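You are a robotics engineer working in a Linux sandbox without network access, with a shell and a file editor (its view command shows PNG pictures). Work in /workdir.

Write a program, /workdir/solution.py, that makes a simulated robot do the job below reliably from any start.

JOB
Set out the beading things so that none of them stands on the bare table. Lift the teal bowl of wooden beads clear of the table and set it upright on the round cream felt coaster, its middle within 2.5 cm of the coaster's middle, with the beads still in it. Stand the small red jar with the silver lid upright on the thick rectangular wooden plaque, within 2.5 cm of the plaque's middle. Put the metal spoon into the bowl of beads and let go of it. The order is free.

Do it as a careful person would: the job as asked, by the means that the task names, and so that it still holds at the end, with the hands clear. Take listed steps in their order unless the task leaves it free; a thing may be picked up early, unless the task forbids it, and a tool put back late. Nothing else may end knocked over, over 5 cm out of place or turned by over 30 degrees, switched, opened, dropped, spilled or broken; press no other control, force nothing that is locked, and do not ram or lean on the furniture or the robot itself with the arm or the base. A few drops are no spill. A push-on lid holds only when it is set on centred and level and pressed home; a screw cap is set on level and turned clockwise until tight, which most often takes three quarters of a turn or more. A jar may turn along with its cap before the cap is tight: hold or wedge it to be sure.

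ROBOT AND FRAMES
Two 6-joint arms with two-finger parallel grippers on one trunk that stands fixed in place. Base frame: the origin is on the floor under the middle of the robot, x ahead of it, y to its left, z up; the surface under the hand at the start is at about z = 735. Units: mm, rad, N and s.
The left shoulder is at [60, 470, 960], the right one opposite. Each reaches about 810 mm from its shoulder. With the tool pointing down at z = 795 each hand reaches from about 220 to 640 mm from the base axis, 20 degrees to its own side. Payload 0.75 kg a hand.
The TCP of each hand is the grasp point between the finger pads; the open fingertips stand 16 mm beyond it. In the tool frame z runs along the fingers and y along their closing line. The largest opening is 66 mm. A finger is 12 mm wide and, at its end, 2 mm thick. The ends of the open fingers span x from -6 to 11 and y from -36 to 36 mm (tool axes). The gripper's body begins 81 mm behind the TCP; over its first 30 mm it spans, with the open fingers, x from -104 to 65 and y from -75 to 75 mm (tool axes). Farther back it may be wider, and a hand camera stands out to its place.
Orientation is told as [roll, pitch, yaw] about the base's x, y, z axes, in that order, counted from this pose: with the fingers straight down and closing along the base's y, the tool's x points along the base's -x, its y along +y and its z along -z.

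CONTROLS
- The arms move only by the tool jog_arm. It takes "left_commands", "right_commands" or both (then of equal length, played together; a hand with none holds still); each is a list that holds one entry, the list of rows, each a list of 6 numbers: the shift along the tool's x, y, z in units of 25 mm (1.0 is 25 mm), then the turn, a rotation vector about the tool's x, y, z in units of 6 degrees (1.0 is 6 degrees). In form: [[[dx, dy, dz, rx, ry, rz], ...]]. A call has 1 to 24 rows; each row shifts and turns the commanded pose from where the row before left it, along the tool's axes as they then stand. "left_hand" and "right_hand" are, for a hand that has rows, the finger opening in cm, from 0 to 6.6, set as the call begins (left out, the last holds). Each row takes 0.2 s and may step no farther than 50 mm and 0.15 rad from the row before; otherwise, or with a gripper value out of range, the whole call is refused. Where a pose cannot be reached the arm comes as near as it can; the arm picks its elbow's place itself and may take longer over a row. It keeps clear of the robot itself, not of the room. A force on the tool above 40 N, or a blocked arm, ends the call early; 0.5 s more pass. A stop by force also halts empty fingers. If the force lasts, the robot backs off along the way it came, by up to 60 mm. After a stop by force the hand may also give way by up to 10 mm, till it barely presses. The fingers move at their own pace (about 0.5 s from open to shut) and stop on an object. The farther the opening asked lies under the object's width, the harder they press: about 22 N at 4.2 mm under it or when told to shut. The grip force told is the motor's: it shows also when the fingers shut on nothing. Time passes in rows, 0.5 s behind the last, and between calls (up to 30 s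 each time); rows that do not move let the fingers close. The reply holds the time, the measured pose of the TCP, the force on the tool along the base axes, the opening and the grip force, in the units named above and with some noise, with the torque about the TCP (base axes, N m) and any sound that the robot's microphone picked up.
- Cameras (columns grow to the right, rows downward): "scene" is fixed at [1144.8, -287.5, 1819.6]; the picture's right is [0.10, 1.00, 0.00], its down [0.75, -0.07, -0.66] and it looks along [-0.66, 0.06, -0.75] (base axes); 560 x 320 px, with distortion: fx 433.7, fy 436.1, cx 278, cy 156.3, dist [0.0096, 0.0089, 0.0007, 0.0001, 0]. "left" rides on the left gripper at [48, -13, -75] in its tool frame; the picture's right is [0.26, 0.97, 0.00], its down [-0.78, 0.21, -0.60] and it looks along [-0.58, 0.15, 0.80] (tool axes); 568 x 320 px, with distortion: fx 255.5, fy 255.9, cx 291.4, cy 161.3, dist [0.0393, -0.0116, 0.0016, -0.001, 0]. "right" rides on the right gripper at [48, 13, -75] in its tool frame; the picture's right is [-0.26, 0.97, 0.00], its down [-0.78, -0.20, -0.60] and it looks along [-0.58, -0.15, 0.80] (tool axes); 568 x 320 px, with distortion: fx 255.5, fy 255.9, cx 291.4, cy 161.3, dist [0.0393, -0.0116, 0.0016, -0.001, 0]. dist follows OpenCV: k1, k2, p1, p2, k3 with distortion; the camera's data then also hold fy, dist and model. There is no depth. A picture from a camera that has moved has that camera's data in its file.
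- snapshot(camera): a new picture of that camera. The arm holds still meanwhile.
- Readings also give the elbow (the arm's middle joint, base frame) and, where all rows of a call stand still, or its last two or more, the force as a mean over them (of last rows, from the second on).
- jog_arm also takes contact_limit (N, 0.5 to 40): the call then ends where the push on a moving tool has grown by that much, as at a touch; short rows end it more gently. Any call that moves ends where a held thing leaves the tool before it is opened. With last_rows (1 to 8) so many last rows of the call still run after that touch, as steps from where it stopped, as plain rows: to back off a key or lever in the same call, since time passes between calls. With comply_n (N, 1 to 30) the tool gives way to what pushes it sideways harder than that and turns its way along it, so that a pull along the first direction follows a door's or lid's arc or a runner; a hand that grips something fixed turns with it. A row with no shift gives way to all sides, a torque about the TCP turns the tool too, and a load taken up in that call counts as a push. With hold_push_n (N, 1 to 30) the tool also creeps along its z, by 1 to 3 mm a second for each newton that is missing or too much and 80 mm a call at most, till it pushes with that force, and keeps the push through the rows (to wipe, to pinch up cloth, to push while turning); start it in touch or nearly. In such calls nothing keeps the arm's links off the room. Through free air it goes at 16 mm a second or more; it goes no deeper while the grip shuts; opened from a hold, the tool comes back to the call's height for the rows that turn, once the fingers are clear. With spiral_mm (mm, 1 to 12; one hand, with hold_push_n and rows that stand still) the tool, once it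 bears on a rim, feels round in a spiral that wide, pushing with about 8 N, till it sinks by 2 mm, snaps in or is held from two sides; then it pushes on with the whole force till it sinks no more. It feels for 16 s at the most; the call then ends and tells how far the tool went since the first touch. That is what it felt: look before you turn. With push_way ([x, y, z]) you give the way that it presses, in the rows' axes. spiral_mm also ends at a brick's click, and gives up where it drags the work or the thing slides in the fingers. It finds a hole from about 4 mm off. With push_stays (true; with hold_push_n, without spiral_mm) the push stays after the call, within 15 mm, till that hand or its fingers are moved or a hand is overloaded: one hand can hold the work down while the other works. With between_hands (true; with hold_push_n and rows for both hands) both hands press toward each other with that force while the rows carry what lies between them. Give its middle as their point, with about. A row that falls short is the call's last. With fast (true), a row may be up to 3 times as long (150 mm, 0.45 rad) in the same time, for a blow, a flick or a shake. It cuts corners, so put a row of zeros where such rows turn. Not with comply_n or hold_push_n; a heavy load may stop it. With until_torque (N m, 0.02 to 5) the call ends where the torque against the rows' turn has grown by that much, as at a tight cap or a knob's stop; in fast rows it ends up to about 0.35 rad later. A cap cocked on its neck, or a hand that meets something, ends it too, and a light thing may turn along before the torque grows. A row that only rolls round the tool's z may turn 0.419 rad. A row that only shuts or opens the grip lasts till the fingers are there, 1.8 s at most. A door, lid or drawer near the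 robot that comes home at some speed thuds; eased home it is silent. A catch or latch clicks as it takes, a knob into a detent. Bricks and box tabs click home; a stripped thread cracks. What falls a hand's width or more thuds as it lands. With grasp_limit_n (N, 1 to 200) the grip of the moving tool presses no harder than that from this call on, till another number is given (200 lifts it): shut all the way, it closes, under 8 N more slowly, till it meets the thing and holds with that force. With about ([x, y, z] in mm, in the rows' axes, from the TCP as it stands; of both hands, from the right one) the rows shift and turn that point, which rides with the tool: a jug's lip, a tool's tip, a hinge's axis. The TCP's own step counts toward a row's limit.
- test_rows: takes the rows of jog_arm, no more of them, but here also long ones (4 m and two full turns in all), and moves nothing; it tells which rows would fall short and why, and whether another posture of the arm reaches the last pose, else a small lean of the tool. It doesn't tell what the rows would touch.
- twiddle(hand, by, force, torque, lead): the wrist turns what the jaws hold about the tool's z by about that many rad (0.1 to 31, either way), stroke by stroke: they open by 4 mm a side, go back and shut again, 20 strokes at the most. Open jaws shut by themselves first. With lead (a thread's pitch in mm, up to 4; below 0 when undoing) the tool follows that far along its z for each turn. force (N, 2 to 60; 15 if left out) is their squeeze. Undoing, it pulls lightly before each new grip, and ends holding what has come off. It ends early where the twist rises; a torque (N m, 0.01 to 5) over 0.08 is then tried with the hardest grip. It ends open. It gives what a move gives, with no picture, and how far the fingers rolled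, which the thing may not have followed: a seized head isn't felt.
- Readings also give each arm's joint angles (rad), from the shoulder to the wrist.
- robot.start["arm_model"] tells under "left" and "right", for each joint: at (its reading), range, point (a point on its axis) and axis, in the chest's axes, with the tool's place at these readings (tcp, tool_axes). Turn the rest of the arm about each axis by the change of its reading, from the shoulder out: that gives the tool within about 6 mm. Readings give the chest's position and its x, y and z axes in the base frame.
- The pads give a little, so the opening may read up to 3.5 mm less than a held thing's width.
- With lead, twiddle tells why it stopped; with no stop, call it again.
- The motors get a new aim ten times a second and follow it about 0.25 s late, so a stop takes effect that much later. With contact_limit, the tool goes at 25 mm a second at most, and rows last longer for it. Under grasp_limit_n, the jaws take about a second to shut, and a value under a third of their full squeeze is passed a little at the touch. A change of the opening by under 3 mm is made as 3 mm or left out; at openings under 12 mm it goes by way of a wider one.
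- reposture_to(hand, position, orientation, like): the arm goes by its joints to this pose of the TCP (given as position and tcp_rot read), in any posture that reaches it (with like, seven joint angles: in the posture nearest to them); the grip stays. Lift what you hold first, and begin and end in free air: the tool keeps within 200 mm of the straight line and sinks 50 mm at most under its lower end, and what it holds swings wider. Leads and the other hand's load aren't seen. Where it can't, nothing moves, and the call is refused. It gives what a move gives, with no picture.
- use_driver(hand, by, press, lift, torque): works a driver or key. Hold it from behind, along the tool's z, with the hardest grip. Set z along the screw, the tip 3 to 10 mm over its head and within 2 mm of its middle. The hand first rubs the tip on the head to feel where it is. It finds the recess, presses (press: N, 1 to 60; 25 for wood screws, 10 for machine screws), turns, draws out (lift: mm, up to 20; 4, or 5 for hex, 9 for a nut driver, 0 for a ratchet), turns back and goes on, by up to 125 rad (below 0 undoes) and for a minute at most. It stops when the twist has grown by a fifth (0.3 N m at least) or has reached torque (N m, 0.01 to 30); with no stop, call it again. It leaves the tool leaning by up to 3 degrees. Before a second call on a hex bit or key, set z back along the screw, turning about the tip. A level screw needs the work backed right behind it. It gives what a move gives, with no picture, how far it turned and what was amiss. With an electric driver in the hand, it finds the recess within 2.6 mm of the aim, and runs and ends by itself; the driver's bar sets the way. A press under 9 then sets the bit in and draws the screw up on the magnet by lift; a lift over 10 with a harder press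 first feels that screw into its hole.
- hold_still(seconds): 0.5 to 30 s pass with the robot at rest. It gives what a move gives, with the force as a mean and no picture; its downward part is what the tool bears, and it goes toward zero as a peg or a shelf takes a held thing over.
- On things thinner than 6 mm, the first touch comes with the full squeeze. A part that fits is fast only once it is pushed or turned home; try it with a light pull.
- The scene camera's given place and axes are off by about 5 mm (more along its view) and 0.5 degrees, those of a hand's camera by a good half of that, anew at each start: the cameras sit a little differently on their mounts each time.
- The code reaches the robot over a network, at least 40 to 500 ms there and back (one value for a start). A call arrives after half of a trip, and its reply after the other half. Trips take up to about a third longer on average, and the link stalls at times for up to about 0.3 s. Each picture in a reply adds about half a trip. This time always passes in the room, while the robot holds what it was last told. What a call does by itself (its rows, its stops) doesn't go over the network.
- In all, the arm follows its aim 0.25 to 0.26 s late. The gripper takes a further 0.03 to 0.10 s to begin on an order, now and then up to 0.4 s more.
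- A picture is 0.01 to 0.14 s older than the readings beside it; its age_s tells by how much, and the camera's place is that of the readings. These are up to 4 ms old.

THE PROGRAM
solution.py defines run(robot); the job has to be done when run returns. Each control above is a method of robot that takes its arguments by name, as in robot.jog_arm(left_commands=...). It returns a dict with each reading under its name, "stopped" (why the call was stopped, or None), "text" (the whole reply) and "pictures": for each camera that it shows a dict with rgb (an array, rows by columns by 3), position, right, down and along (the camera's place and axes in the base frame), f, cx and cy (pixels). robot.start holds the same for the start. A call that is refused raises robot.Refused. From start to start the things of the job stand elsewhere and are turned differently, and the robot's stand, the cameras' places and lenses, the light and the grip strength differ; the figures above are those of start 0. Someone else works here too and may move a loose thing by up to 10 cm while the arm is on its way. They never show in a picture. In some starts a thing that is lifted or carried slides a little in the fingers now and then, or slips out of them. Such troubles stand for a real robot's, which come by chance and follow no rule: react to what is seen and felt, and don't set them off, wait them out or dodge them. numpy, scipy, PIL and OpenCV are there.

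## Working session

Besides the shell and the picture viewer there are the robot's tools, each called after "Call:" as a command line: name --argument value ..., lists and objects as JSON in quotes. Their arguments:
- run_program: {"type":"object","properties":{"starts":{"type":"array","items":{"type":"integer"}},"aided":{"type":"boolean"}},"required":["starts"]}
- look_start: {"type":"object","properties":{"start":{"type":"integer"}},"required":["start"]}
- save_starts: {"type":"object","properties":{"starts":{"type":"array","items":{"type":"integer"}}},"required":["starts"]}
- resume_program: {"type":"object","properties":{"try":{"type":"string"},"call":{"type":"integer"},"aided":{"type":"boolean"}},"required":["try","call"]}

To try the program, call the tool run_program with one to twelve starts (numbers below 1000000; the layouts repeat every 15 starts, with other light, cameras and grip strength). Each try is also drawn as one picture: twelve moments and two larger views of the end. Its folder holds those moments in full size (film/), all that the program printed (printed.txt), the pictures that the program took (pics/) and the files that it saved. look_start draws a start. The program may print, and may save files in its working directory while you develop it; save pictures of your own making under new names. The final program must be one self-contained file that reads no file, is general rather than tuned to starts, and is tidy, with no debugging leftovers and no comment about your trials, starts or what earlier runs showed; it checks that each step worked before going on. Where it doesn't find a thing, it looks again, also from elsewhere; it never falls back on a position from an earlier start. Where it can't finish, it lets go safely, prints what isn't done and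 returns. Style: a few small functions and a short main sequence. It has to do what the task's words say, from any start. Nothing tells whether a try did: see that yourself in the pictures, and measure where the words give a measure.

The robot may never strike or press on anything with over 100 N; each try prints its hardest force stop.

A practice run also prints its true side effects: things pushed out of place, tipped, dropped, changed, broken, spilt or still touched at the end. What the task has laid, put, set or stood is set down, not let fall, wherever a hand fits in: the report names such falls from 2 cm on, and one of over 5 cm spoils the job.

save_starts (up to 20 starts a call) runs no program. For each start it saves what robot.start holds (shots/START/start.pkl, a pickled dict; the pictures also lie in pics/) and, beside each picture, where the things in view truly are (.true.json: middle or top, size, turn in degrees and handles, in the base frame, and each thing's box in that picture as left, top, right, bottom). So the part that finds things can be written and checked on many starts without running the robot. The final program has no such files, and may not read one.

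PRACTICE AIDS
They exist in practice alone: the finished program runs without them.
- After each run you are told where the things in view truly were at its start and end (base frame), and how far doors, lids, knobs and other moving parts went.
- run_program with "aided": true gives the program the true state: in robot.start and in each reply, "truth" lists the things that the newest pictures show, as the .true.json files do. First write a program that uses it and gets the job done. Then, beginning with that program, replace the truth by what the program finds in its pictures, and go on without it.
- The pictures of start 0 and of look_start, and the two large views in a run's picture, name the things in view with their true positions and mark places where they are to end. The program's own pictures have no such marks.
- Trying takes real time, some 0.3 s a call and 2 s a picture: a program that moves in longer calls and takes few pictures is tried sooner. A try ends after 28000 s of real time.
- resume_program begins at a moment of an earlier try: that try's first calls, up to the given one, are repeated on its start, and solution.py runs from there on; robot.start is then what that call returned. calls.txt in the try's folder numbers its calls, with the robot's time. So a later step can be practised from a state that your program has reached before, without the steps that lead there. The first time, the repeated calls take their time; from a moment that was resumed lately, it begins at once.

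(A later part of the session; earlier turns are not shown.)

Call:
run_program --starts '[181,185,117,167,174,176,171,173]' --aided true

```text
start 181: the program ran to its end; ended at 310 s after 228 calls; force stops 0; side effects: none; picture: runs/051_start181/film.png
truly, at the start (base frame, mm): wood bead bowl middle [326.0, 11.0, 763.0], turned -151.0 degrees; wool coaster middle [325.0, -173.0, 741.0], turned 108.0 degrees; bead jar middle [328.0, -291.0, 768.0], turned 145.0 degrees; wooden plaque middle [523.0, -280.0, 743.0], turned 125.0 degrees; bead spoon middle [568.0, -46.0, 742.0], turned 5.0 degrees; black caddy cup middle [537.0, 197.0, 827.0], turned -90.0 degrees; felt pen middle [535.0, 282.0, 860.0], turned -90.0 degrees; felt pen middle [587.0, 272.0, 860.0], turned -91.0 degrees; black caddy cup middle [643.0, 168.0, 827.0], turned -90.0 degrees; felt pen middle [544.0, 334.0, 860.0], turned -91.0 degrees; turning tool caddy basket middle [604.0, 235.0, 804.0], turned to -0.0 degrees (shut 0.0, open 360.0); felt pen middle [641.0, 253.0, 860.0], turned -90.0 degrees; black caddy cup middle [566.0, 303.0, 827.0], turned -90.0 degrees; felt pen middle [596.0, 324.0, 860.0], turned -90.0 degrees; felt pen middle [693.0, 244.0, 860.0], turned -91.0 degrees; felt pen middle [651.0, 305.0, 860.0], turned -91.0 degrees
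truly, at the end (base frame, mm): wood bead bowl middle [336.0, -177.0, 775.0], turned -74.0 degrees; wool coaster middle [325.0, -173.0, 741.0], turned 108.0 degrees; bead jar middle [520.0, -289.0, 784.0], turned 129.0 degrees; wooden plaque middle [523.0, -280.0, 743.0], turned 125.0 degrees; bead spoon middle [341.0, -204.0, 792.0], turned 105.0 degrees; felt pen middle [544.0, 334.0, 860.0], turned -91.0 degrees; felt pen middle [535.0, 282.0, 860.0], turned -90.0 degrees; felt pen middle [596.0, 324.0, 860.0], turned -90.0 degrees; black caddy cup middle [566.0, 303.0, 827.0], turned -90.0 degrees; felt pen middle [587.0, 272.0, 860.0], turned -91.0 degrees; felt pen middle [651.0, 305.0, 860.0], turned -91.0 degrees; black caddy cup middle [537.0, 197.0, 827.0], turned -90.0 degrees; felt pen middle [641.0, 253.0, 860.0], turned -90.0 degrees; turning tool caddy basket middle [604.0, 235.0, 804.0], turned to -0.0 degrees (shut 0.0, open 360.0)
truly, parts that move: turning tool caddy basket turns from 0 (shut) to 360 (open) degrees: -0 at the start, -0 to -0 on the way, -0 at the end

start 185: the program ran to its end; ended at 388 s after 309 calls; force stops 0; side effects: none; picture: runs/051_start185/film.png
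truly, at the start (base frame, mm): wood bead bowl middle [285.0, -38.0, 763.0], turned 135.0 degrees; wool coaster middle [395.0, -351.0, 741.0], turned 103.0 degrees; bead jar middle [278.0, -415.0, 768.0], turned 141.0 degrees; wooden plaque middle [537.0, -281.0, 743.0], turned 17.0 degrees; bead spoon middle [527.0, 30.0, 742.0], turned -85.0 degrees; black caddy cup middle [537.0, 197.0, 827.0], turned -90.0 degrees; felt pen middle [535.0, 282.0, 860.0], turned -90.0 degrees; black caddy cup middle [643.0, 168.0, 827.0], turned -90.0 degrees; felt pen middle [587.0, 273.0, 860.0], turned -90.0 degrees; turning tool caddy basket middle [604.0, 236.0, 804.0], turned to -0.0 degrees (shut 0.0, open 360.0); felt pen middle [641.0, 253.0, 860.0], turned -90.0 degrees; felt pen middle [544.0, 334.0, 860.0], turned -90.0 degrees; black caddy cup middle [565.0, 303.0, 827.0], turned -90.0 degrees; felt pen middle [596.0, 324.0, 860.0], turned -90.0 degrees; felt pen middle [693.0, 244.0, 860.0], turned -90.0 degrees; felt pen middle [651.0, 305.0, 860.0], turned -90.0 degrees
truly, at the end (base frame, mm): wood bead bowl middle [386.0, -357.0, 775.0], turned 128.0 degrees; wool coaster middle [394.0, -350.0, 741.0], turned 103.0 degrees; bead jar middle [525.0, -281.0, 784.0], turned 61.0 degrees; wooden plaque middle [537.0, -281.0, 743.0], turned 17.0 degrees; bead spoon middle [350.0, -360.0, 794.0], turned 18.0 degrees; felt pen middle [544.0, 334.0, 860.0], turned -90.0 degrees; felt pen middle [535.0, 282.0, 860.0], turned -90.0 degrees; felt pen middle [596.0, 324.0, 860.0], turned -90.0 degrees; black caddy cup middle [565.0, 303.0, 827.0], turned -90.0 degrees; felt pen middle [587.0, 273.0, 860.0], turned -90.0 degrees; felt pen middle [651.0, 305.0, 860.0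], turned -90.0 degrees; black caddy cup middle [537.0, 197.0, 827.0], turned -90.0 degrees; felt pen middle [641.0, 253.0, 860.0], turned -90.0 degrees; turning tool caddy basket middle [604.0, 236.0, 804.0], turned to -0.0 degrees (shut 0.0, open 360.0)
truly, parts that move: turning tool caddy basket turns from 0 (shut) to 360 (open) degrees: -0 at the start, -0 to -0 on the way, -0 at the end

start 117: the program ran to its end; ended at 406 s after 291 calls; force stops 0; side effects: none; picture: runs/051_start117/film.png
truly, at the start (base frame, mm): wood bead bowl middle [349.0, 54.0, 763.0], turned -38.0 degrees; wool coaster middle [390.0, -291.0, 741.0], turned 22.0 degrees; bead jar middle [307.0, -438.0, 768.0], turned 88.0 degrees; wooden plaque middle [597.0, -267.0, 743.0], turned 27.0 degrees; bead spoon middle [526.0, -5.0, 742.0], turned 83.0 degrees; black caddy cup middle [537.0, 197.0, 827.0], turned -90.0 degrees; felt pen middle [535.0, 282.0, 860.0], turned -90.0 degrees; black caddy cup middle [643.0, 168.0, 827.0], turned -90.0 degrees; felt pen middle [587.0, 273.0, 860.0], turned -90.0 degrees; turning tool caddy basket middle [604.0, 236.0, 804.0], turned to -0.0 degrees (shut 0.0, open 360.0); felt pen middle [641.0, 253.0, 860.0], turned -90.0 degrees; black caddy cup middle [565.0, 303.0, 827.0], turned -90.0 degrees; felt pen middle [544.0, 334.0, 860.0], turned -90.0 degrees; felt pen middle [596.0, 324.0, 860.0], turned -90.0 degrees; felt pen middle [693.0, 244.0, 860.0], turned -90.0 degrees; felt pen middle [651.0, 305.0, 860.0], turned -90.0 degrees
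truly, at the end (base frame, mm): wood bead bowl middle [383.0, -298.0, 775.0], turned -123.0 degrees; wool coaster middle [390.0, -307.0, 741.0], turned 26.0 degrees; bead jar middle [592.0, -271.0, 784.0], turned -53.0 degrees; wooden plaque middle [597.0, -267.0, 743.0], turned 27.0 degrees; bead spoon middle [362.0, -294.0, 787.0], turned -25.0 degrees; felt pen middle [544.0, 334.0, 860.0], turned -90.0 degrees; felt pen middle [535.0, 282.0, 860.0], turned -90.0 degrees; felt pen middle [596.0, 324.0, 860.0], turned -90.0 degrees; black caddy cup middle [565.0, 303.0, 827.0], turned -90.0 degrees; felt pen middle [587.0, 273.0, 860.0], turned -90.0 degrees; felt pen middle [651.0, 305.0, 860.0], turned -90.0 degrees; black caddy cup middle [537.0, 197.0, 827.0], turned -90.0 degrees; felt pen middle [641.0, 253.0, 860.0], turned -90.0 degrees; turning tool caddy basket middle [604.0, 236.0, 804.0], turned to -0.0 degrees (shut 0.0, open 360.0)
truly, parts that move: turning tool caddy basket turns from 0 (shut) to 360 (open) degrees: -0 at the start, -0 to -0 on the way, -0 at the end

start 167: the program ran to its end; ended at 275 s after 232 calls; force stops 0; side effects: none; picture: runs/051_start167/film.png
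truly, at the start (base frame, mm): wood bead bowl middle [348.0, 48.0, 763.0], turned -63.0 degrees; wool coaster middle [321.0, -213.0, 741.0], turned -146.0 degrees; bead jar middle [400.0, -335.0, 768.0], turned -38.0 degrees; wooden plaque middle [555.0, -266.0, 743.0], turned 100.0 degrees; bead spoon middle [521.0, -1.0, 742.0], turned 106.0 degrees; black caddy cup middle [537.0, 247.0, 827.0], turned -90.0 degrees; chipboard picture postcard middle [580.0, -610.0, 736.0], turned -90.0 degrees; felt pen middle [535.0, 332.0, 860.0], turned -90.0 degrees; paper offcut middle [770.0, -410.0, 739.0], its own corners [[781.0, -349.0, 738.0], [732.0, -459.0, 738.0], [759.0, -471.0, 738.0], [808.0, -361.0, 738.0]], 100% lying open; felt pen middle [587.0, 322.0, 860.0], turned -91.0 degrees
truly, at the end (base frame, mm): wood bead bowl middle [327.0, -217.0, 775.0], turned -35.0 degrees; wool coaster middle [321.0, -213.0, 741.0], turned -146.0 degrees; bead jar middle [552.0, -268.0, 784.0], turned 52.0 degrees; wooden plaque middle [555.0, -266.0, 743.0], turned 100.0 degrees; bead spoon middle [305.0, -207.0, 792.0], turned -16.0 degrees; felt pen middle [535.0, 332.0, 860.0], turned -90.0 degrees; felt pen middle [587.0, 322.0, 860.0], turned -91.0 degrees; black caddy cup middle [566.0, 353.0, 827.0], turned -90.0 degrees; black caddy cup middle [537.0, 247.0, 827.0], turned -90.0 degrees; felt pen middle [641.0, 303.0, 860.0], turned -90.0 degrees; turning tool caddy basket middle [604.0, 285.0, 804.0], turned to -0.0 degrees (shut 0.0, open 360.0); black caddy cup middle [672.0, 324.0, 827.0], turned -90.0 degrees; felt pen middle [693.0, 294.0, 860.0], turned -91.0 degrees; chipboard picture postcard middle [580.0, -610.0, 736.0], turned -90.0 degrees
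truly, parts that move: turning tool caddy basket turns from 0 (shut) to 360 (open) degrees: -0 at the start, -0 to -0 on the way, -0 at the end

start 174: the program ran to its end; ended at 521 s after 406 calls; force stops 0; side effects: none; picture: runs/051_start174/film.png
truly, at the start (base frame, mm): wood bead bowl middle [311.0, 171.0, 763.0], turned -10.0 degrees; wool coaster middle [373.0, -140.0, 741.0], turned 91.0 degrees; bead jar middle [483.0, -305.0, 768.0], turned -7.0 degrees; wooden plaque middle [607.0, -204.0, 743.0], turned 74.0 degrees; bead spoon middle [566.0, 113.0, 742.0], turned -138.0 degrees
truly, at the end (base frame, mm): wood bead bowl middle [379.0, -135.0, 775.0], turned -146.0 degrees; wool coaster middle [373.0, -141.0, 741.0], turned 92.0 degrees; bead jar middle [610.0, -210.0, 784.0], turned -80.0 degrees; wooden plaque middle [607.0, -204.0, 743.0], turned 74.0 degrees; bead spoon middle [384.0, -153.0, 790.0], turned 103.0 degrees; felt pen middle [585.0, 432.0, 860.0], turned -90.0 degrees; felt pen middle [595.0, 484.0, 860.0], turned -91.0 degrees; felt pen middle [637.0, 422.0, 860.0], turned -91.0 degrees; black caddy cup middle [587.0, 347.0, 827.0], turned -90.0 degrees; black caddy cup middle [616.0, 453.0, 827.0], turned -90.0 degrees; turning tool caddy basket middle [654.0, 385.0, 804.0], turned to -0.0 degrees (shut 0.0, open 360.0); chipboard picture postcard middle [630.0, -510.0, 736.0], turned -90.0 degrees
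truly, parts that move: turning tool caddy basket turns from 0 (shut) to 360 (open) degrees: -0 at the start, -0 to -0 on the way, -0 at the end

start 176: the program ran to its end; ended at 382 s after 303 calls; force stops 0; side effects: none; picture: runs/051_start176/film.png
truly, at the start (base frame, mm): wood bead bowl middle [387.0, 144.0, 763.0], turned 129.0 degrees; wool coaster middle [315.0, -127.0, 741.0], turned -170.0 degrees; bead jar middle [423.0, -335.0, 768.0], turned 83.0 degrees; wooden plaque middle [572.0, -224.0, 743.0], turned -157.0 degrees; bead spoon middle [584.0, 91.0, 742.0], turned 77.0 degrees; black caddy cup middle [587.0, 297.0, 827.0], turned -90.0 degrees; felt pen middle [585.0, 382.0, 860.0], turned -90.0 degrees; felt pen middle [637.0, 372.0, 860.0], turned -91.0 degrees; black caddy cup middle [693.0, 268.0, 827.0], turned -90.0 degrees
truly, at the end (base frame, mm): wood bead bowl middle [313.0, -129.0, 775.0], turned 9.0 degrees; wool coaster middle [315.0, -128.0, 741.0], turned -170.0 degrees; bead jar middle [567.0, -223.0, 784.0], turned 21.0 degrees; wooden plaque middle [572.0, -224.0, 743.0], turned -157.0 degrees; bead spoon middle [331.0, -146.0, 792.0], turned 136.0 degrees; felt pen middle [585.0, 382.0, 860.0], turned -90.0 degrees; felt pen middle [595.0, 434.0, 860.0], turned -91.0 degrees; felt pen middle [637.0, 372.0, 860.0], turned -91.0 degrees; felt pen middle [646.0, 424.0, 860.0], turned -90.0 degrees; black caddy cup middle [616.0, 403.0, 827.0], turned -90.0 degrees; black caddy cup middle [587.0, 297.0, 827.0], turned -90.0 degrees; felt pen middle [691.0, 353.0, 860.0], turned -90.0 degrees; turning tool caddy basket middle [654.0, 335.0, 804.0], turned to -0.0 degrees (shut 0.0, open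 360.0)
truly, parts that move: turning tool caddy basket turns from 0 (shut) to 360 (open) degrees: -0 at the start, -0 to -0 on the way, -0 at the end

start 171: the program ran to its end; ended at 342 s after 230 calls; force stops 0; side effects: none; picture: runs/051_start171/film.png
truly, at the start (base frame, mm): wood bead bowl middle [425.0, 157.0, 763.0], turned 83.0 degrees; wool coaster middle [334.0, -93.0, 741.0], turned -17.0 degrees; bead jar middle [525.0, -238.0, 768.0], turned -59.0 degrees; wooden plaque middle [573.0, -57.0, 743.0], turned -76.0 degrees; bead spoon middle [583.0, 160.0, 742.0], turned 66.0 degrees; black caddy cup middle [587.0, 347.0, 827.0], turned -90.0 degrees; felt pen middle [585.0, 432.0, 860.0], turned -90.0 degrees; felt pen middle [637.0, 422.0, 860.0], turned -91.0 degrees; felt pen middle [595.0, 484.0, 860.0], turned -91.0 degrees; black caddy cup middle [693.0, 318.0, 827.0], turned -90.0 degrees; turning tool caddy basket middle [654.0, 385.0, 804.0], turned to -0.0 degrees (shut 0.0, open 360.0); black caddy cup middle [616.0, 453.0, 827.0], turned -90.0 degrees; felt pen middle [691.0, 403.0, 860.0], turned -90.0 degrees; felt pen middle [646.0, 474.0, 860.0], turned -90.0 degrees; felt pen middle [701.0, 455.0, 860.0], turned -91.0 degrees
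truly, at the end (base frame, mm): wood bead bowl middle [333.0, -94.0, 775.0], turned -19.0 degrees; wool coaster middle [334.0, -93.0, 741.0], turned -17.0 degrees; bead jar middle [566.0, -49.0, 784.0], turned 34.0 degrees; wooden plaque middle [573.0, -57.0, 743.0], turned -76.0 degrees; bead spoon middle [311.0, -96.0, 792.0], turned 44.0 degrees; felt pen middle [585.0, 432.0, 860.0], turned -90.0 degrees; felt pen middle [595.0, 484.0, 860.0], turned -91.0 degrees; felt pen middle [637.0, 422.0, 860.0], turned -91.0 degrees; black caddy cup middle [587.0, 347.0, 827.0], turned -90.0 degrees; black caddy cup middle [616.0, 453.0, 827.0], turned -90.0 degrees; felt pen middle [646.0, 474.0, 860.0], turned -90.0 degrees; felt pen middle [691.0, 403.0, 860.0], turned -90.0 degrees; turning tool caddy basket middle [654.0, 385.0, 804.0], turned to -0.0 degrees (shut 0.0, open 360.0); felt pen middle [701.0, 455.0, 860.0], turned -91.0 degrees
truly, parts that move: turning tool caddy basket turns from 0 (shut) to 360 (open) degrees: -0 at the start, -0 to -0 on the way, -0 at the end
  return _methods._mean(a, axis=axis, dtype=dtype,
  ret = ret.dtype.type(ret / rcount)

start 173: the program ran to its end; ended at 666 s after 518 calls; force stops 0; side effects: none; picture: runs/051_start173/film.png
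truly, at the start (base frame, mm): wood bead bowl middle [360.0, 30.0, 763.0], turned 82.0 degrees; wool coaster middle [312.0, -117.0, 741.0], turned 96.0 degrees; bead jar middle [396.0, -288.0, 768.0], turned -141.0 degrees; wooden plaque middle [538.0, -143.0, 743.0], turned 122.0 degrees; bead spoon middle [523.0, 67.0, 742.0], turned 156.0 degrees; black caddy cup middle [587.0, 247.0, 827.0], turned -90.0 degrees; felt pen middle [585.0, 332.0, 860.0], turned -90.0 degrees; felt pen middle [637.0, 323.0, 860.0], turned -90.0 degrees; black caddy cup middle [615.0, 353.0, 827.0], turned -90.0 degrees; black caddy cup middle [693.0, 218.0, 827.0], turned -90.0 degrees; turning tool caddy basket middle [654.0, 286.0, 804.0], turned to -0.0 degrees (shut 0.0, open 360.0)
truly, at the end (base frame, mm): wood bead bowl middle [320.0, -122.0, 775.0], turned 125.0 degrees; wool coaster middle [312.0, -117.0, 741.0], turned 97.0 degrees; bead jar middle [536.0, -145.0, 784.0], turned -52.0 degrees; wooden plaque middle [538.0, -143.0, 743.0], turned 122.0 degrees; bead spoon middle [303.0, -153.0, 789.0], turned 60.0 degrees; felt pen middle [585.0, 332.0, 860.0], turned -90.0 degrees; black caddy cup middle [587.0, 247.0, 827.0], turned -90.0 degrees
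truly, parts that move: turning tool caddy basket turns from 0 (shut) to 360 (open) degrees: -0 at the start, -0 to -0 on the way, -0 at the end
```

```bash
cd /workdir; python tmp/t_sprel.py 51; for s in 181 185 117 167 174 176 171 173; do echo == $s; grep -E "^(Trying|plan|MOVED|Not)" runs/051_start$s/log.txt | cut -c1-170; done
```

```text
051_start117   r  22 z 798 tilt 89 tcp r  54 z 822 | bowl moved   1 | spoon end r  21 z 787 t 157 |  right 3.8 [-35.26   0.87  14.12] [ -8.   -27.     0.    83.61 33
051_start167   r  24 z 792 tilt 28 tcp r  47 z 820 | bowl moved   1 | spoon end r  24 z 792 t 23 |  right 6.0 [-32.94   1.96  14.63] [-16.   -18.     0.   106.65 34
051_start171   r  19 z 797 tilt 78 tcp r  40 z 815 | bowl moved   0 | spoon end r  22 z 792 t 41 |  left 7.4 [-20.5    3.08  14.44] [ 24.     9.   180.    68.43  30
051_start173   r  34 z 806 tilt 151 tcp r  46 z 820 | bowl moved   0 | spoon end r  35 z 789 t 157 |  right 4.2 [-28.     1.11  15.84] [-8.   0.   0.  77.4 60. ] None
051_start174   r  19 z 792 tilt 28 tcp r  12 z 810 | bowl moved   1 | spoon end r  19 z 790 t 23 |  right 5.2 [-5.5   1.08 15.65] [ -8.     9.     0.   205.03 105. 
051_start176   r  22 z 793 tilt 29 tcp r  57 z 821 | bowl moved   0 | spoon end r  25 z 792 t 23 |  right 7.7 [-37.4    0.68  12.82] [ -8.  -36.    0.   80.1 135. ]
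051_start181   r  30 z 801 tilt 25 tcp r  57 z 822 | bowl moved   0 | spoon end r  27 z 792 t 23 |  right 3.5 [-35.26  -0.87  14.12] [  8.   -27.     0.     5.02 10
051_start185   r  40 z 803 tilt 22 tcp r  43 z 816 | bowl moved   1 | spoon end r  36 z 794 t 25 |  right 1.2 [-18.   0.  16.] [  0.     0.     0.   123.49  15.  ] 
== 181
plan jar right 1.2 [ 0.  0. 40.] [ 0.  0.  0. 30. 15.] None off [0. 0. 0. 0.] 
plan bowl right 0.5 [  0. -64.  43.] [ 16.   0.   0.  30. 105.] None off [ 8.25 -6.39  0.    0.  ] 
plan spoon right 3.5 [-35.26  -0.87  14.12] [  8.   -27.     0.     5.02 105.  ] None off [ 8.94 -5.45  0.    0.  ] 
== 185
plan jar right 1.9 [ 3.88  0.   40.51] [  0. -15.   0. 135.  60.] None off [0. 0. 0. 0.] 
plan bowl right 0.4 [  0. -64.  43.] [16.  0.  0. 45. 30.] None off [-3.94  5.52  0.    0.  ] 
plan spoon right 13.9 [ 9.26 -2.45 13.02] [ 24.    27.     0.   274.45 135.  ] [ 380. -200.  735.    0.] off [-2.1   4.55  0.    0.  ] 
plan spoon right 1.2 [-18.   0.  16.] [  0.     0.     0.   123.49  15.  ] None off [-1.89  3.1   0.    0.  ] 
== 117
plan jar right 1.7 [ 3.88  0.   40.51] [  0. -15.   0. 135.  15.] None off [0. 0. 0. 0.] 
MOVED jar [307.0, -438.0, 768.0] [265.0, -393.0, 768.0] 88.0 89.0
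Trying again: the jar is not where it should be
plan jar right 2.1 [ 3.88  0.   40.51] [  0. -15.   0. 150.  15.] None off [-1.34 -0.62  0.    0.  ] 
plan bowl right 0.8 [  0. -64.  43.] [ 16.   0.   0. 345.  30.] None off [-1.65 -0.88  0.    0.  ] 
Trying again: stopped in row 16 (right hand): the held thing left the tool; the commanded pose is now the measured one
plan bowl right 0.7 [  0. -64.  43.] [ 16.   0.   0. 120.  30.] None off [-2.94 -1.52  0.    0.  ] 
plan spoon right 3.8 [-35.26   0.87  14.12] [ -8.   -27.     0.    83.61 330.  ] None off [-2.42 -1.35  0.    0.  ] 
== 167
plan jar right 1.1 [ 1.96  0.   40.13] [  0.   -7.5   0.  300.   30. ] None off [0. 0. 0. 0.] 
plan bowl right 0.5 [  0. -64.  43.] [16.  0.  0. 15. 45.] None off [ 4.4  -4.52  0.    0.  ] 
plan spoon right 6.0 [-32.94   1.96  14.63] [-16.   -18.     0.   106.65 345.  ] None off [ 1.57 -8.27  0.    0.  ] 
== 174
plan jar right 1.6 [ 5.74  0.   41.14] [  0.  -22.5   0.  300.   30. ] None off [0. 0. 0. 0.] 
MOVED jar [483.0, -305.0, 768.0] [429.0, -300.0, 768.0] -7.0 -7.0
Trying again: the jar is not where it should be
plan jar right 1.9 [ 5.74  0.   41.14] [  0.  -22.5   0.  105.   30. ] None off [11.35  6.58  0.    0.  ] 
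plan bowl left 3.1 [  0. -64.  43.] [ 16. -12.   0.  15. 225.] None off [7.67 8.5  0.   0.  ] 
plan spoon left 6.6 [-3.06 -1.96 14.63] [ 16.   18.    0.  220.9 240. ] [340.  50. 735.   0.] off [4.31 9.74 0.   0.  ] 
plan spoon right 4.5 [-5.5   1.08 15.65] [ -8.     9.     0.   210.39 105.  ] None off [3.97 9.67 0.   0.  ] 
Trying again: stopped in row 3 (right hand): the held thing left the tool; the commanded pose is now the measured one
plan spoon right 5.2 [-5.5   1.08 15.65] [ -8.     9.     0.   205.03 105.  ] None off [ 4.87 10.67  0.    0.  ] 
== 176
plan jar right 1.2 [ 1.96  0.   40.13] [ 0.  -7.5  0.  90.  30. ] None off [0. 0. 0. 0.] 
plan bowl left 0.9 [  0. -64.  43.] [ 16.   0.   0. 315. 195.] None off [4.55 7.27 0.   0.  ] 
plan spoon left 13.9 [ 2.    3.16 14.62] [ 24.     0.   180.    77.33  30.  ] None off [3.78 2.38 0.   0.  ] 
MOVED spoon [584.0, 91.0, 742.0] [541.0, 32.0, 742.0] 77.0 76.0
Trying again: the spoon is not in the fingers
plan spoon right 7.7 [-37.4    0.68  12.82] [ -8.  -36.    0.   80.1 135. ] None off [5.37 1.32 0.   0.  ] 
== 171
plan jar right 3.3 [ 7.5   0.   42.01] [  0. -30.   0. 315.  45.] None off [0. 0. 0. 0.] 
plan bowl left 0.8 [  0. -64.  43.] [ 16.   0.   0. 315. 210.] None off [16.99 -1.62  0.    0.  ] 
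plan spoon left 7.4 [-20.5    3.08  14.44] [ 24.     9.   180.    68.43  30.  ] None off [14.21 -9.28  0.    0.  ] 
== 173
plan jar right 1.4 [ 3.88  0.   40.51] [  0. -15.   0. 300.  30.] None off [0. 0. 0. 0.] 
plan bowl right 0.5 [  0. -64.  43.] [16.  0.  0. 15. 45.] None off [-16.42  -0.8    0.     0.  ] 
plan bowl right 0.4 [  0. -64.  43.] [16.  0.  0. 45. 45.] None off [-15.57  -2.3    0.     0.  ] 
plan spoon left 5.9 [-0.74  0.87 14.12] [ -8.    27.     0.   157.71  30.  ] [345.  50. 735.   0.] off [-15.32  -2.44   0.     0.  ] 
Trying again: stopped in row 8 (left hand): the held thing left the tool; the commanded pose is now the measured one
plan spoon left 7.7 [ 6.94 -1.96 14.63] [ 16.    18.     0.   195.78  75.  ] [345.  50. 735.   0.] off [-13.7    0.25   0.     0.  ] 
Trying again: stopped in row 13 (left hand): the held thing left the tool; the commanded pose is now the measured one
plan spoon left 10.8 [ 6.94 -1.96 14.63] [ 16.    18.     0.   239.03  75.  ] [345.  50. 735.   0.] off [-11.36   2.27   0.     0.  ] 
plan spoon right 4.2 [-28.     1.11  15.84] [-8.   0.   0.  77.4 60. ] None off [-13.14  -0.23   0.     0.  ] 
```

```bash
cd /workdir && grep -n "nan" runs/051_*/log.txt | cut -c1-200; for s in 173 185 181 117; do echo == $s; grep -n -B9 -A3 "^put spoon" runs/051_start$s/log.txt | tail -13 | cut -c1-210; done
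```

```text
runs/051_start171/log.txt:266:lower [3.8 2.2] [] nan 2 
== 173
609-  #497 r t632.6 n1 [295.1, -161.0, 841.8] [-8 26 60] F [-5.2, -8.8, 3.0] w 6.0 20.0 HELD spoon [-18.  -2.   8.] tilt 151 
610-  #498 r t633.5 n1 [295.3, -160.4, 838.8] [-8 26 60] F [-5.3, -6.5, 3.2] w 6.0 19.8 HELD spoon [-19.  -1.   8.] tilt 151 
611-  #499 r t634.4 n1 [296.1, -159.3, 836.1] [-8 26 60] F [-2.2, -3.1, 3.0] w 6.0 20.0 HELD spoon [-19.  -1.   8.] tilt 151 
612-  #500 r t635.2 n1 [296.5, -159.1, 834.2] [-8 26 60] F [0.6, 2.9, 4.9] w 6.0 19.6 HELD spoon [-18.  -1.   8.] tilt 151 
613-  #501 r t636.1 n1 [296.8, -159.4, 831.0] [-8 26 60] F [1.0, 3.4, 5.1] w 6.0 20.2 HELD spoon [-18.  -1.   8.] tilt 151 
614-  #502 r t636.9 n1 [296.7, -159.7, 828.1] [-8 26 60] F [1.9, 4.4, 4.7] w 6.0 19.3 HELD spoon [-18.  -2.   8.] tilt 151 
615-  #503 r t637.8 n1 [296.1, -160.8, 824.7] [-8 26 60] F [1.6, 2.7, 5.8] w 6.0 20.1 HELD spoon [-18.  -2.   8.] tilt 151 
616-  #504 r t638.6 n1 [295.8, -161.7, 820.3] [-8 26 60] F [-0.7, -0.6, 4.1] w 6.0 19.6 HELD spoon [-18.  -2.   8.] tilt 151 
617-lower [21.3 18.6 16.7 13.5 10.6  7.2  2.8] [4.9 5.1 4.7 5.8 4.1] 3.65 12 
618:put spoon [ 295.88 -160.85  817.52   -0.13    0.46    1.11] [-0.08 -0.85  2.78 -0.    0.   -0.  ] 
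619-  #505 r t640.3 n4 [295.7, -161.8, 820.0] [-8 26 60] F [-3.3, -5.6, 2.0] w 32.0 0.1  
620-  #506 r t641.1 n1 [294.7, -163.3, 821.0] [-8 27 59] F [-1.5, -2.0, 0.2] w 32.0 0.1  
621-  #507 r t642.0 n1 [293.1, -165.9, 823.3] [-8 28 59] F [-3.6, -5.4, -4.5] w 32.0 0.1  
== 185
353-  #289 r t358.7 n1 [344.3, -356.8, 834.5] [ 0 26 15] F [-12.6, -3.4, 1.1] w 5.5 27.9 HELD spoon [-8. -5. 10.] tilt 22 
354-  #290 r t359.6 n1 [344.7, -356.7, 832.3] [ 0 26 15] F [-7.2, -3.5, 3.9] w 5.5 28.3 HELD spoon [-8. -5. 11.] tilt 22 
355-  #291 r t360.5 n1 [345.3, -356.7, 829.1] [ 0 26 15] F [-7.3, -3.0, 3.4] w 5.5 28.5 HELD spoon [-7. -4. 11.] tilt 22 
356-  #292 r t361.4 n1 [346.2, -356.3, 827.2] [ 0 26 15] F [-1.2, -0.1, 4.4] w 5.5 27.7 HELD spoon [-8. -5. 11.] tilt 22 
357-  #293 r t362.3 n1 [346.5, -355.8, 824.5] [ 0 25 15] F [4.1, 1.9, 4.8] w 5.5 27.7 HELD spoon [-8. -4. 10.] tilt 21 
358-  #294 r t363.2 n1 [345.2, -356.4, 821.8] [ 0 26 15] F [1.7, 2.1, 6.0] w 5.5 28.2 HELD spoon [-7. -4. 11.] tilt 21 
359-  #295 r t364.1 n1 [344.3, -356.6, 819.3] [ 0 26 15] F [3.5, 0.4, 5.7] w 5.5 28.6 HELD spoon [-8. -4. 11.] tilt 22 
360-  #296 r t365.0 n1 [344.1, -356.5, 815.9] [ 0 26 15] F [2.0, 0.2, 5.2] w 5.5 28.2 HELD spoon [-7. -4. 11.] tilt 22 
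361-lower [19.  15.8 13.9 11.2  8.5  6.   2.6] [4.4 4.8 6.  5.7 5.2] 4.15 12 
362:put spoon [ 343.77 -357.04  813.27    0.      0.45    0.26] [ 0.33  0.54  2.63  0.   -0.   -0.  ] 
363-  #297 r t366.6 n4 [343.4, -356.8, 813.8] [ 0 26 15] F [-2.7, -0.1, 3.4] w 32.6 0.1  
364-  #298 r t367.6 n1 [340.8, -357.8, 815.2] [ 0 27 15] F [0.1, 0.2, -2.7] w 32.3 0.1  
365-  #299 r t368.4 n1 [338.5, -358.7, 818.3] [ 0 28 15] F [0.8, 0.2, -8.6] w 32.6 0.2  
== 181
258-  #208 r t277.1 n1 [354.5, -229.6, 843.6] [  7  -1 101] F [1.1, 0.4, 5.6] w 6.5 33.2 HELD spoon [-26.   1.  22.] tilt 24 
259-  #209 r t278.1 n1 [353.9, -229.4, 840.8] [  7  -1 102] F [2.9, 0.8, 6.4] w 6.5 32.9 HELD spoon [-26.   1.  21.] tilt 24 
260-  #210 r t279.0 n1 [353.1, -230.4, 837.9] [  7  -1 101] F [3.2, 1.2, 5.8] w 6.5 32.9 HELD spoon [-26.   1.  22.] tilt 25 
261-  #211 r t280.0 n1 [352.8, -230.7, 834.5] [  7  -1 101] F [2.3, 1.7, 5.8] w 6.5 33.0 HELD spoon [-26.   1.  22.] tilt 25 
262-  #212 r t280.9 n1 [352.5, -230.9, 831.8] [  7  -1 101] F [1.2, 1.4, 5.6] w 6.5 32.6 HELD spoon [-26.   1.  21.] tilt 25 
263-  #213 r t281.8 n1 [352.4, -230.8, 829.2] [  7  -1 101] F [0.4, 1.6, 6.6] w 6.5 33.1 HELD spoon [-26.   2.  22.] tilt 25 
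264-  #214 r t282.8 n1 [351.6, -231.6, 825.5] [  7  -1 101] F [-0.2, -0.4, 3.7] w 6.5 32.9 HELD spoon [-26.   2.  22.] tilt 25 
265-  #215 r t283.7 n1 [351.9, -231.4, 822.1] [  7  -1 101] F [-1.1, 0.2, 5.8] w 6.5 33.2 HELD spoon [-26.   1.  22.] tilt 25 
266-lower [21.7 18.8 15.4 12.7 10.1  6.4  3. ] [5.8 5.6 6.6 3.7 5.8] 5.8 11 
267:put spoon [ 352.31 -231.21  819.15    0.13   -0.01    1.77] [-0.41 -0.19  2.95  0.    0.    0.  ] 
268-  #216 r t286.3 n4 [351.7, -231.5, 821.8] [  7  -1 101] F [1.5, 1.4, 0.2] w 31.6 0.0  
269-  #217 r t287.3 n1 [350.5, -232.9, 822.2] [  8  -1 102] F [1.5, 2.0, -2.1] w 31.6 0.2  
270-  #218 r t288.2 n1 [346.9, -235.5, 822.7] [  9   0 102] F [-3.0, -2.5, -7.0] w 31.6 0.1  
== 117
341-  #268 r t365.0 n1 [338.1, -274.2, 840.8] [ -7  -1 -27] F [-5.0, -4.7, 3.9] w 1.5 32.9 HELD spoon [-33.   8.  24.] tilt 89 
342-  #269 r t365.9 n1 [340.2, -272.0, 840.3] [ -7  -1 -27] F [1.4, 0.4, 6.9] w 1.5 32.9 HELD spoon [-34.   8.  23.] tilt 90 
343-  #270 r t366.8 n1 [339.6, -272.0, 837.1] [ -7  -1 -26] F [1.9, 1.0, 6.3] w 1.5 33.6 HELD spoon [-33.   8.  24.] tilt 90 
344-  #271 r t367.7 n1 [338.9, -272.4, 834.3] [ -7  -1 -26] F [1.6, 0.8, 5.1] w 1.5 32.7 HELD spoon [-33.   8.  24.] tilt 89 
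345-  #272 r t368.6 n1 [337.6, -272.6, 831.0] [ -7  -1 -26] F [3.3, 0.9, 6.3] w 1.5 33.3 HELD spoon [-33.   8.  24.] tilt 89 
346-  #273 r t369.5 n1 [337.0, -273.1, 828.3] [ -7  -1 -26] F [2.8, 0.6, 6.9] w 1.5 32.9 HELD spoon [-33.   8.  24.] tilt 89 
347-  #274 r t370.4 n1 [336.0, -273.7, 824.6] [ -7  -1 -26] F [-0.3, -0.4, 5.8] w 1.5 32.6 HELD spoon [-33.   8.  23.] tilt 89 
348-  #275 r t371.3 n1 [336.1, -272.8, 822.0] [ -7  -1 -26] F [-1.3, -0.5, 6.0] w 1.5 33.3 HELD spoon [-33.   8.  24.] tilt 89 
349-lower [21.2 18.  15.2 11.9  9.2  5.5  2.9] [5.1 6.3 6.9 5.8 6. ] 6.0 13 
350:put spoon [ 336.98 -273.25  819.15   -0.13   -0.01   -0.46] [-0.88  0.45  2.85 -0.    0.    0.  ] 
351-  #276 r t373.0 n4 [335.5, -273.1, 821.0] [ -7  -1 -26] F [-5.4, -4.2, 4.8] w 32.2 0.0  
352-  #277 r t373.9 n1 [333.6, -274.7, 821.3] [ -8   0 -26] F [-1.4, -1.1, -3.6] w 32.2 0.3  
353-  #278 r t374.8 n1 [331.7, -276.4, 822.7] [ -9   0 -26] F [-1.5, -1.6, -9.3] w 32.2 0.0  
```

View /workdir/runs/051_start173/film.png

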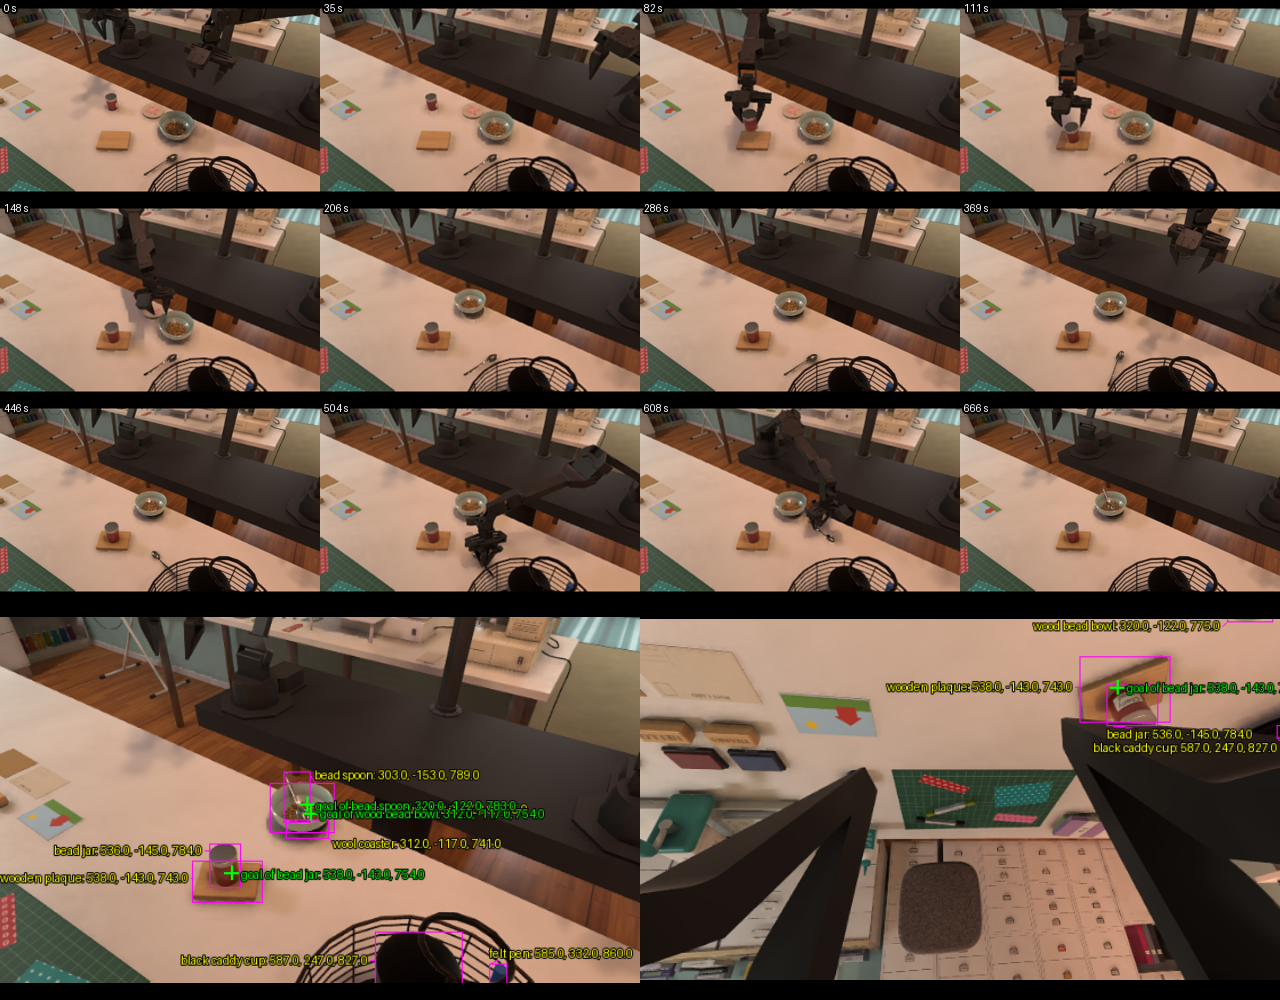

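```bash
cd /workdir && sed -n 236,272p runs/051_start171/log.txt | cut -c1-230
```

```text
  #190 l t271.9 n1 [569.3, 135.3, 792.6] [  24    8 -113] F [-4.9, 2.4, 5.5] w 32.0 0.1  
  #191 l t272.9 n1 [569.2, 135.3, 790.1] [  24    8 -113] F [-4.2, 3.6, 4.7] w 32.0 0.1  
  #192 l t273.9 n1 [570.9, 135.6, 790.3] [  25    8 -112] F [4.1, -2.6, 6.0] w 32.0 0.1  
  #193 l t274.9 n1 [570.2, 136.2, 786.5] [  25    8 -112] F [4.3, -3.2, 6.2] w 32.0 0.1  
  #194 l t275.9 n1 [568.9, 135.0, 783.8] [  25    8 -113] F [3.2, -3.8, 5.4] w 32.0 0.0  
  #195 l t276.8 n1 [569.4, 136.1, 780.6] [  25    8 -113] F [3.0, -2.3, 4.8] w 32.0 0.0  
  #196 l t277.8 n1 [567.2, 137.6, 775.9] [  24    8 -113] F [-8.0, 6.6, 4.3] w 32.0 0.0  
  #197 l t278.9 n1 [566.5, 138.0, 769.8] [  24    8 -113] F [-9.5, 7.4, 5.8] w 32.0 0.1  
  #198 l t279.9 n1 [567.0, 136.7, 766.5] [  24    8 -113] F [-11.2, 8.9, 5.8] w 32.0 0.1  
  #199 l t280.8 n1 [567.0, 136.5, 764.0] [  24    8 -113] F [-12.0, 9.5, 5.6] w 32.0 0.0  
  #200 l t281.8 n1 [567.3, 136.5, 760.0] [  24    8 -113] F [-17.1, 14.2, 7.0] w 32.2 0.0  
  #201 l t282.8 n1 [569.0, 135.4, 760.1] [  24    8 -113] F [-19.7, 14.9, 10.2] w 32.2 0.6  
  #202 l t283.8 n1 [569.8, 134.8, 760.0] [  24    8 -112] F [-20.9, 15.8, 12.3] w 32.2 1.4  
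  #203 l t285.1 n1 [571.8, 133.1, 760.1] [  25    8 -113] F [-6.3, 4.7, 12.1] w 32.4 1.1  
  #204 l t286.0 n1 [571.7, 133.2, 760.0] [  25    9 -113] F [-3.1, 2.4, 9.3] w 32.2 0.4  
lower [11.8  8.5  6.   2.   2.1  2.   2.1] [ 5.6  7.  10.2 12.3 12.1] 5.5 28 
  #205 l t287.8 n4 [570.2, 132.8, 757.2] [  25    8 -113] F [4.6, -3.0, 5.0] w 14.0 0.0  
  #206 l t288.8 n1 [570.6, 133.1, 756.5] [  25    8 -113] F [-5.3, 4.0, 10.2] w 14.5 0.6  
grasp spoon [568.57 135.72 749.44   0.42   0.16  -2.03] [ 2.03 -2.62  7.06  0.01 -0.   -0.  ] 
  #207 l t290.6 n4 [571.1, 131.8, 754.8] [  25    8 -113] F [2.7, -2.4, 7.2] w 1.6 33.2 HELD spoon [28. -6. 12.] tilt 68 
wayout spoon [0. 0. 0.] 
  #208 l t292.4 n5 [564.3, 137.5, 776.4] [  22    9 -113] F [9.9, -8.2, -10.2] w 1.6 33.3 HELD spoon [26. -6. 12.] tilt 71 
  #209 l t293.8 n3 [570.2, 132.9, 809.3] [  25    8 -113] F [16.6, -12.4, -6.4] w 1.6 32.7 HELD spoon [27. -6. 13.] tilt 68 
  #210 l t297.8 n16 [421.8, 27.4, 851.1] [  25    9 -129] F [-1.2, 4.5, -7.0] w 1.6 32.8 HELD spoon [27. -8. 12.] tilt 68 
  #211 l t301.7 n16 [296.3, -116.2, 868.3] [  27   10 -146] F [-7.6, 26.2, -0.3] w 1.6 33.1 HELD spoon [ 28. -10.  14.] tilt 67 
  #212 l t302.9 n2 [290.3, -119.9, 845.0] [  24    8 -147] F [-8.2, 27.0, -0.6] w 1.6 33.0 HELD spoon [ 27. -10.  13.] tilt 69 
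#213 snap scene {'bowl': (333, -94, 775, 0), 'coaster': (334, -93, 741, 0), 'jar': (566, -49, 784, 0), 'plaque': (573, -57, 743, 0), 'spoon': (313, -101, 833, 69)}
search bowl [331.03 -99.29 747.    -0.09] 0.9  err [-2.  -5.3] z 0.0 tyaw -19.0
  #214 l t305.5 n5 [295.7, -112.6, 816.8] [  20  -17 -146] F [12.7, -26.6, -7.0] w 1.6 33.1 HELD spoon [27. -7.  9.] tilt 79 
  #215 l t306.5 n1 [297.7, -113.8, 815.2] [  21  -17 -146] F [13.7, -26.8, -5.9] w 1.6 32.9 HELD spoon [27. -6.  9.] tilt 78 
lower [3.8 2.2] [] nan 2 
put spoon [ 298.62 -114.12  812.96    0.37   -0.33   -2.43] [-0.92  0.32  2.24 -0.02  0.01 -0.01] 
  #216 l t308.2 n4 [297.7, -113.8, 815.6] [  21  -18 -146] F [9.3, -18.7, -7.1] w 31.7 0.1  
  #217 l t309.2 n1 [296.8, -112.7, 818.8] [  21  -18 -146] F [3.4, -8.8, -8.6] w 31.7 0.0  
  #218 l t310.2 n1 [296.1, -111.5, 824.2] [  21  -18 -146] F [0.1, -1.3, -9.1] w 31.7 0.1  
  #219 l t311.2 n1 [296.9, -111.5, 831.5] [  21  -18 -146] F [-0.6, 1.3, -8.7] w 31.7 0.2  
  #220 l t312.1 n1 [298.1, -112.7, 837.8] [  21  -18 -146] F [-0.9, 0.8, -9.2] w 31.7 0.1  
```

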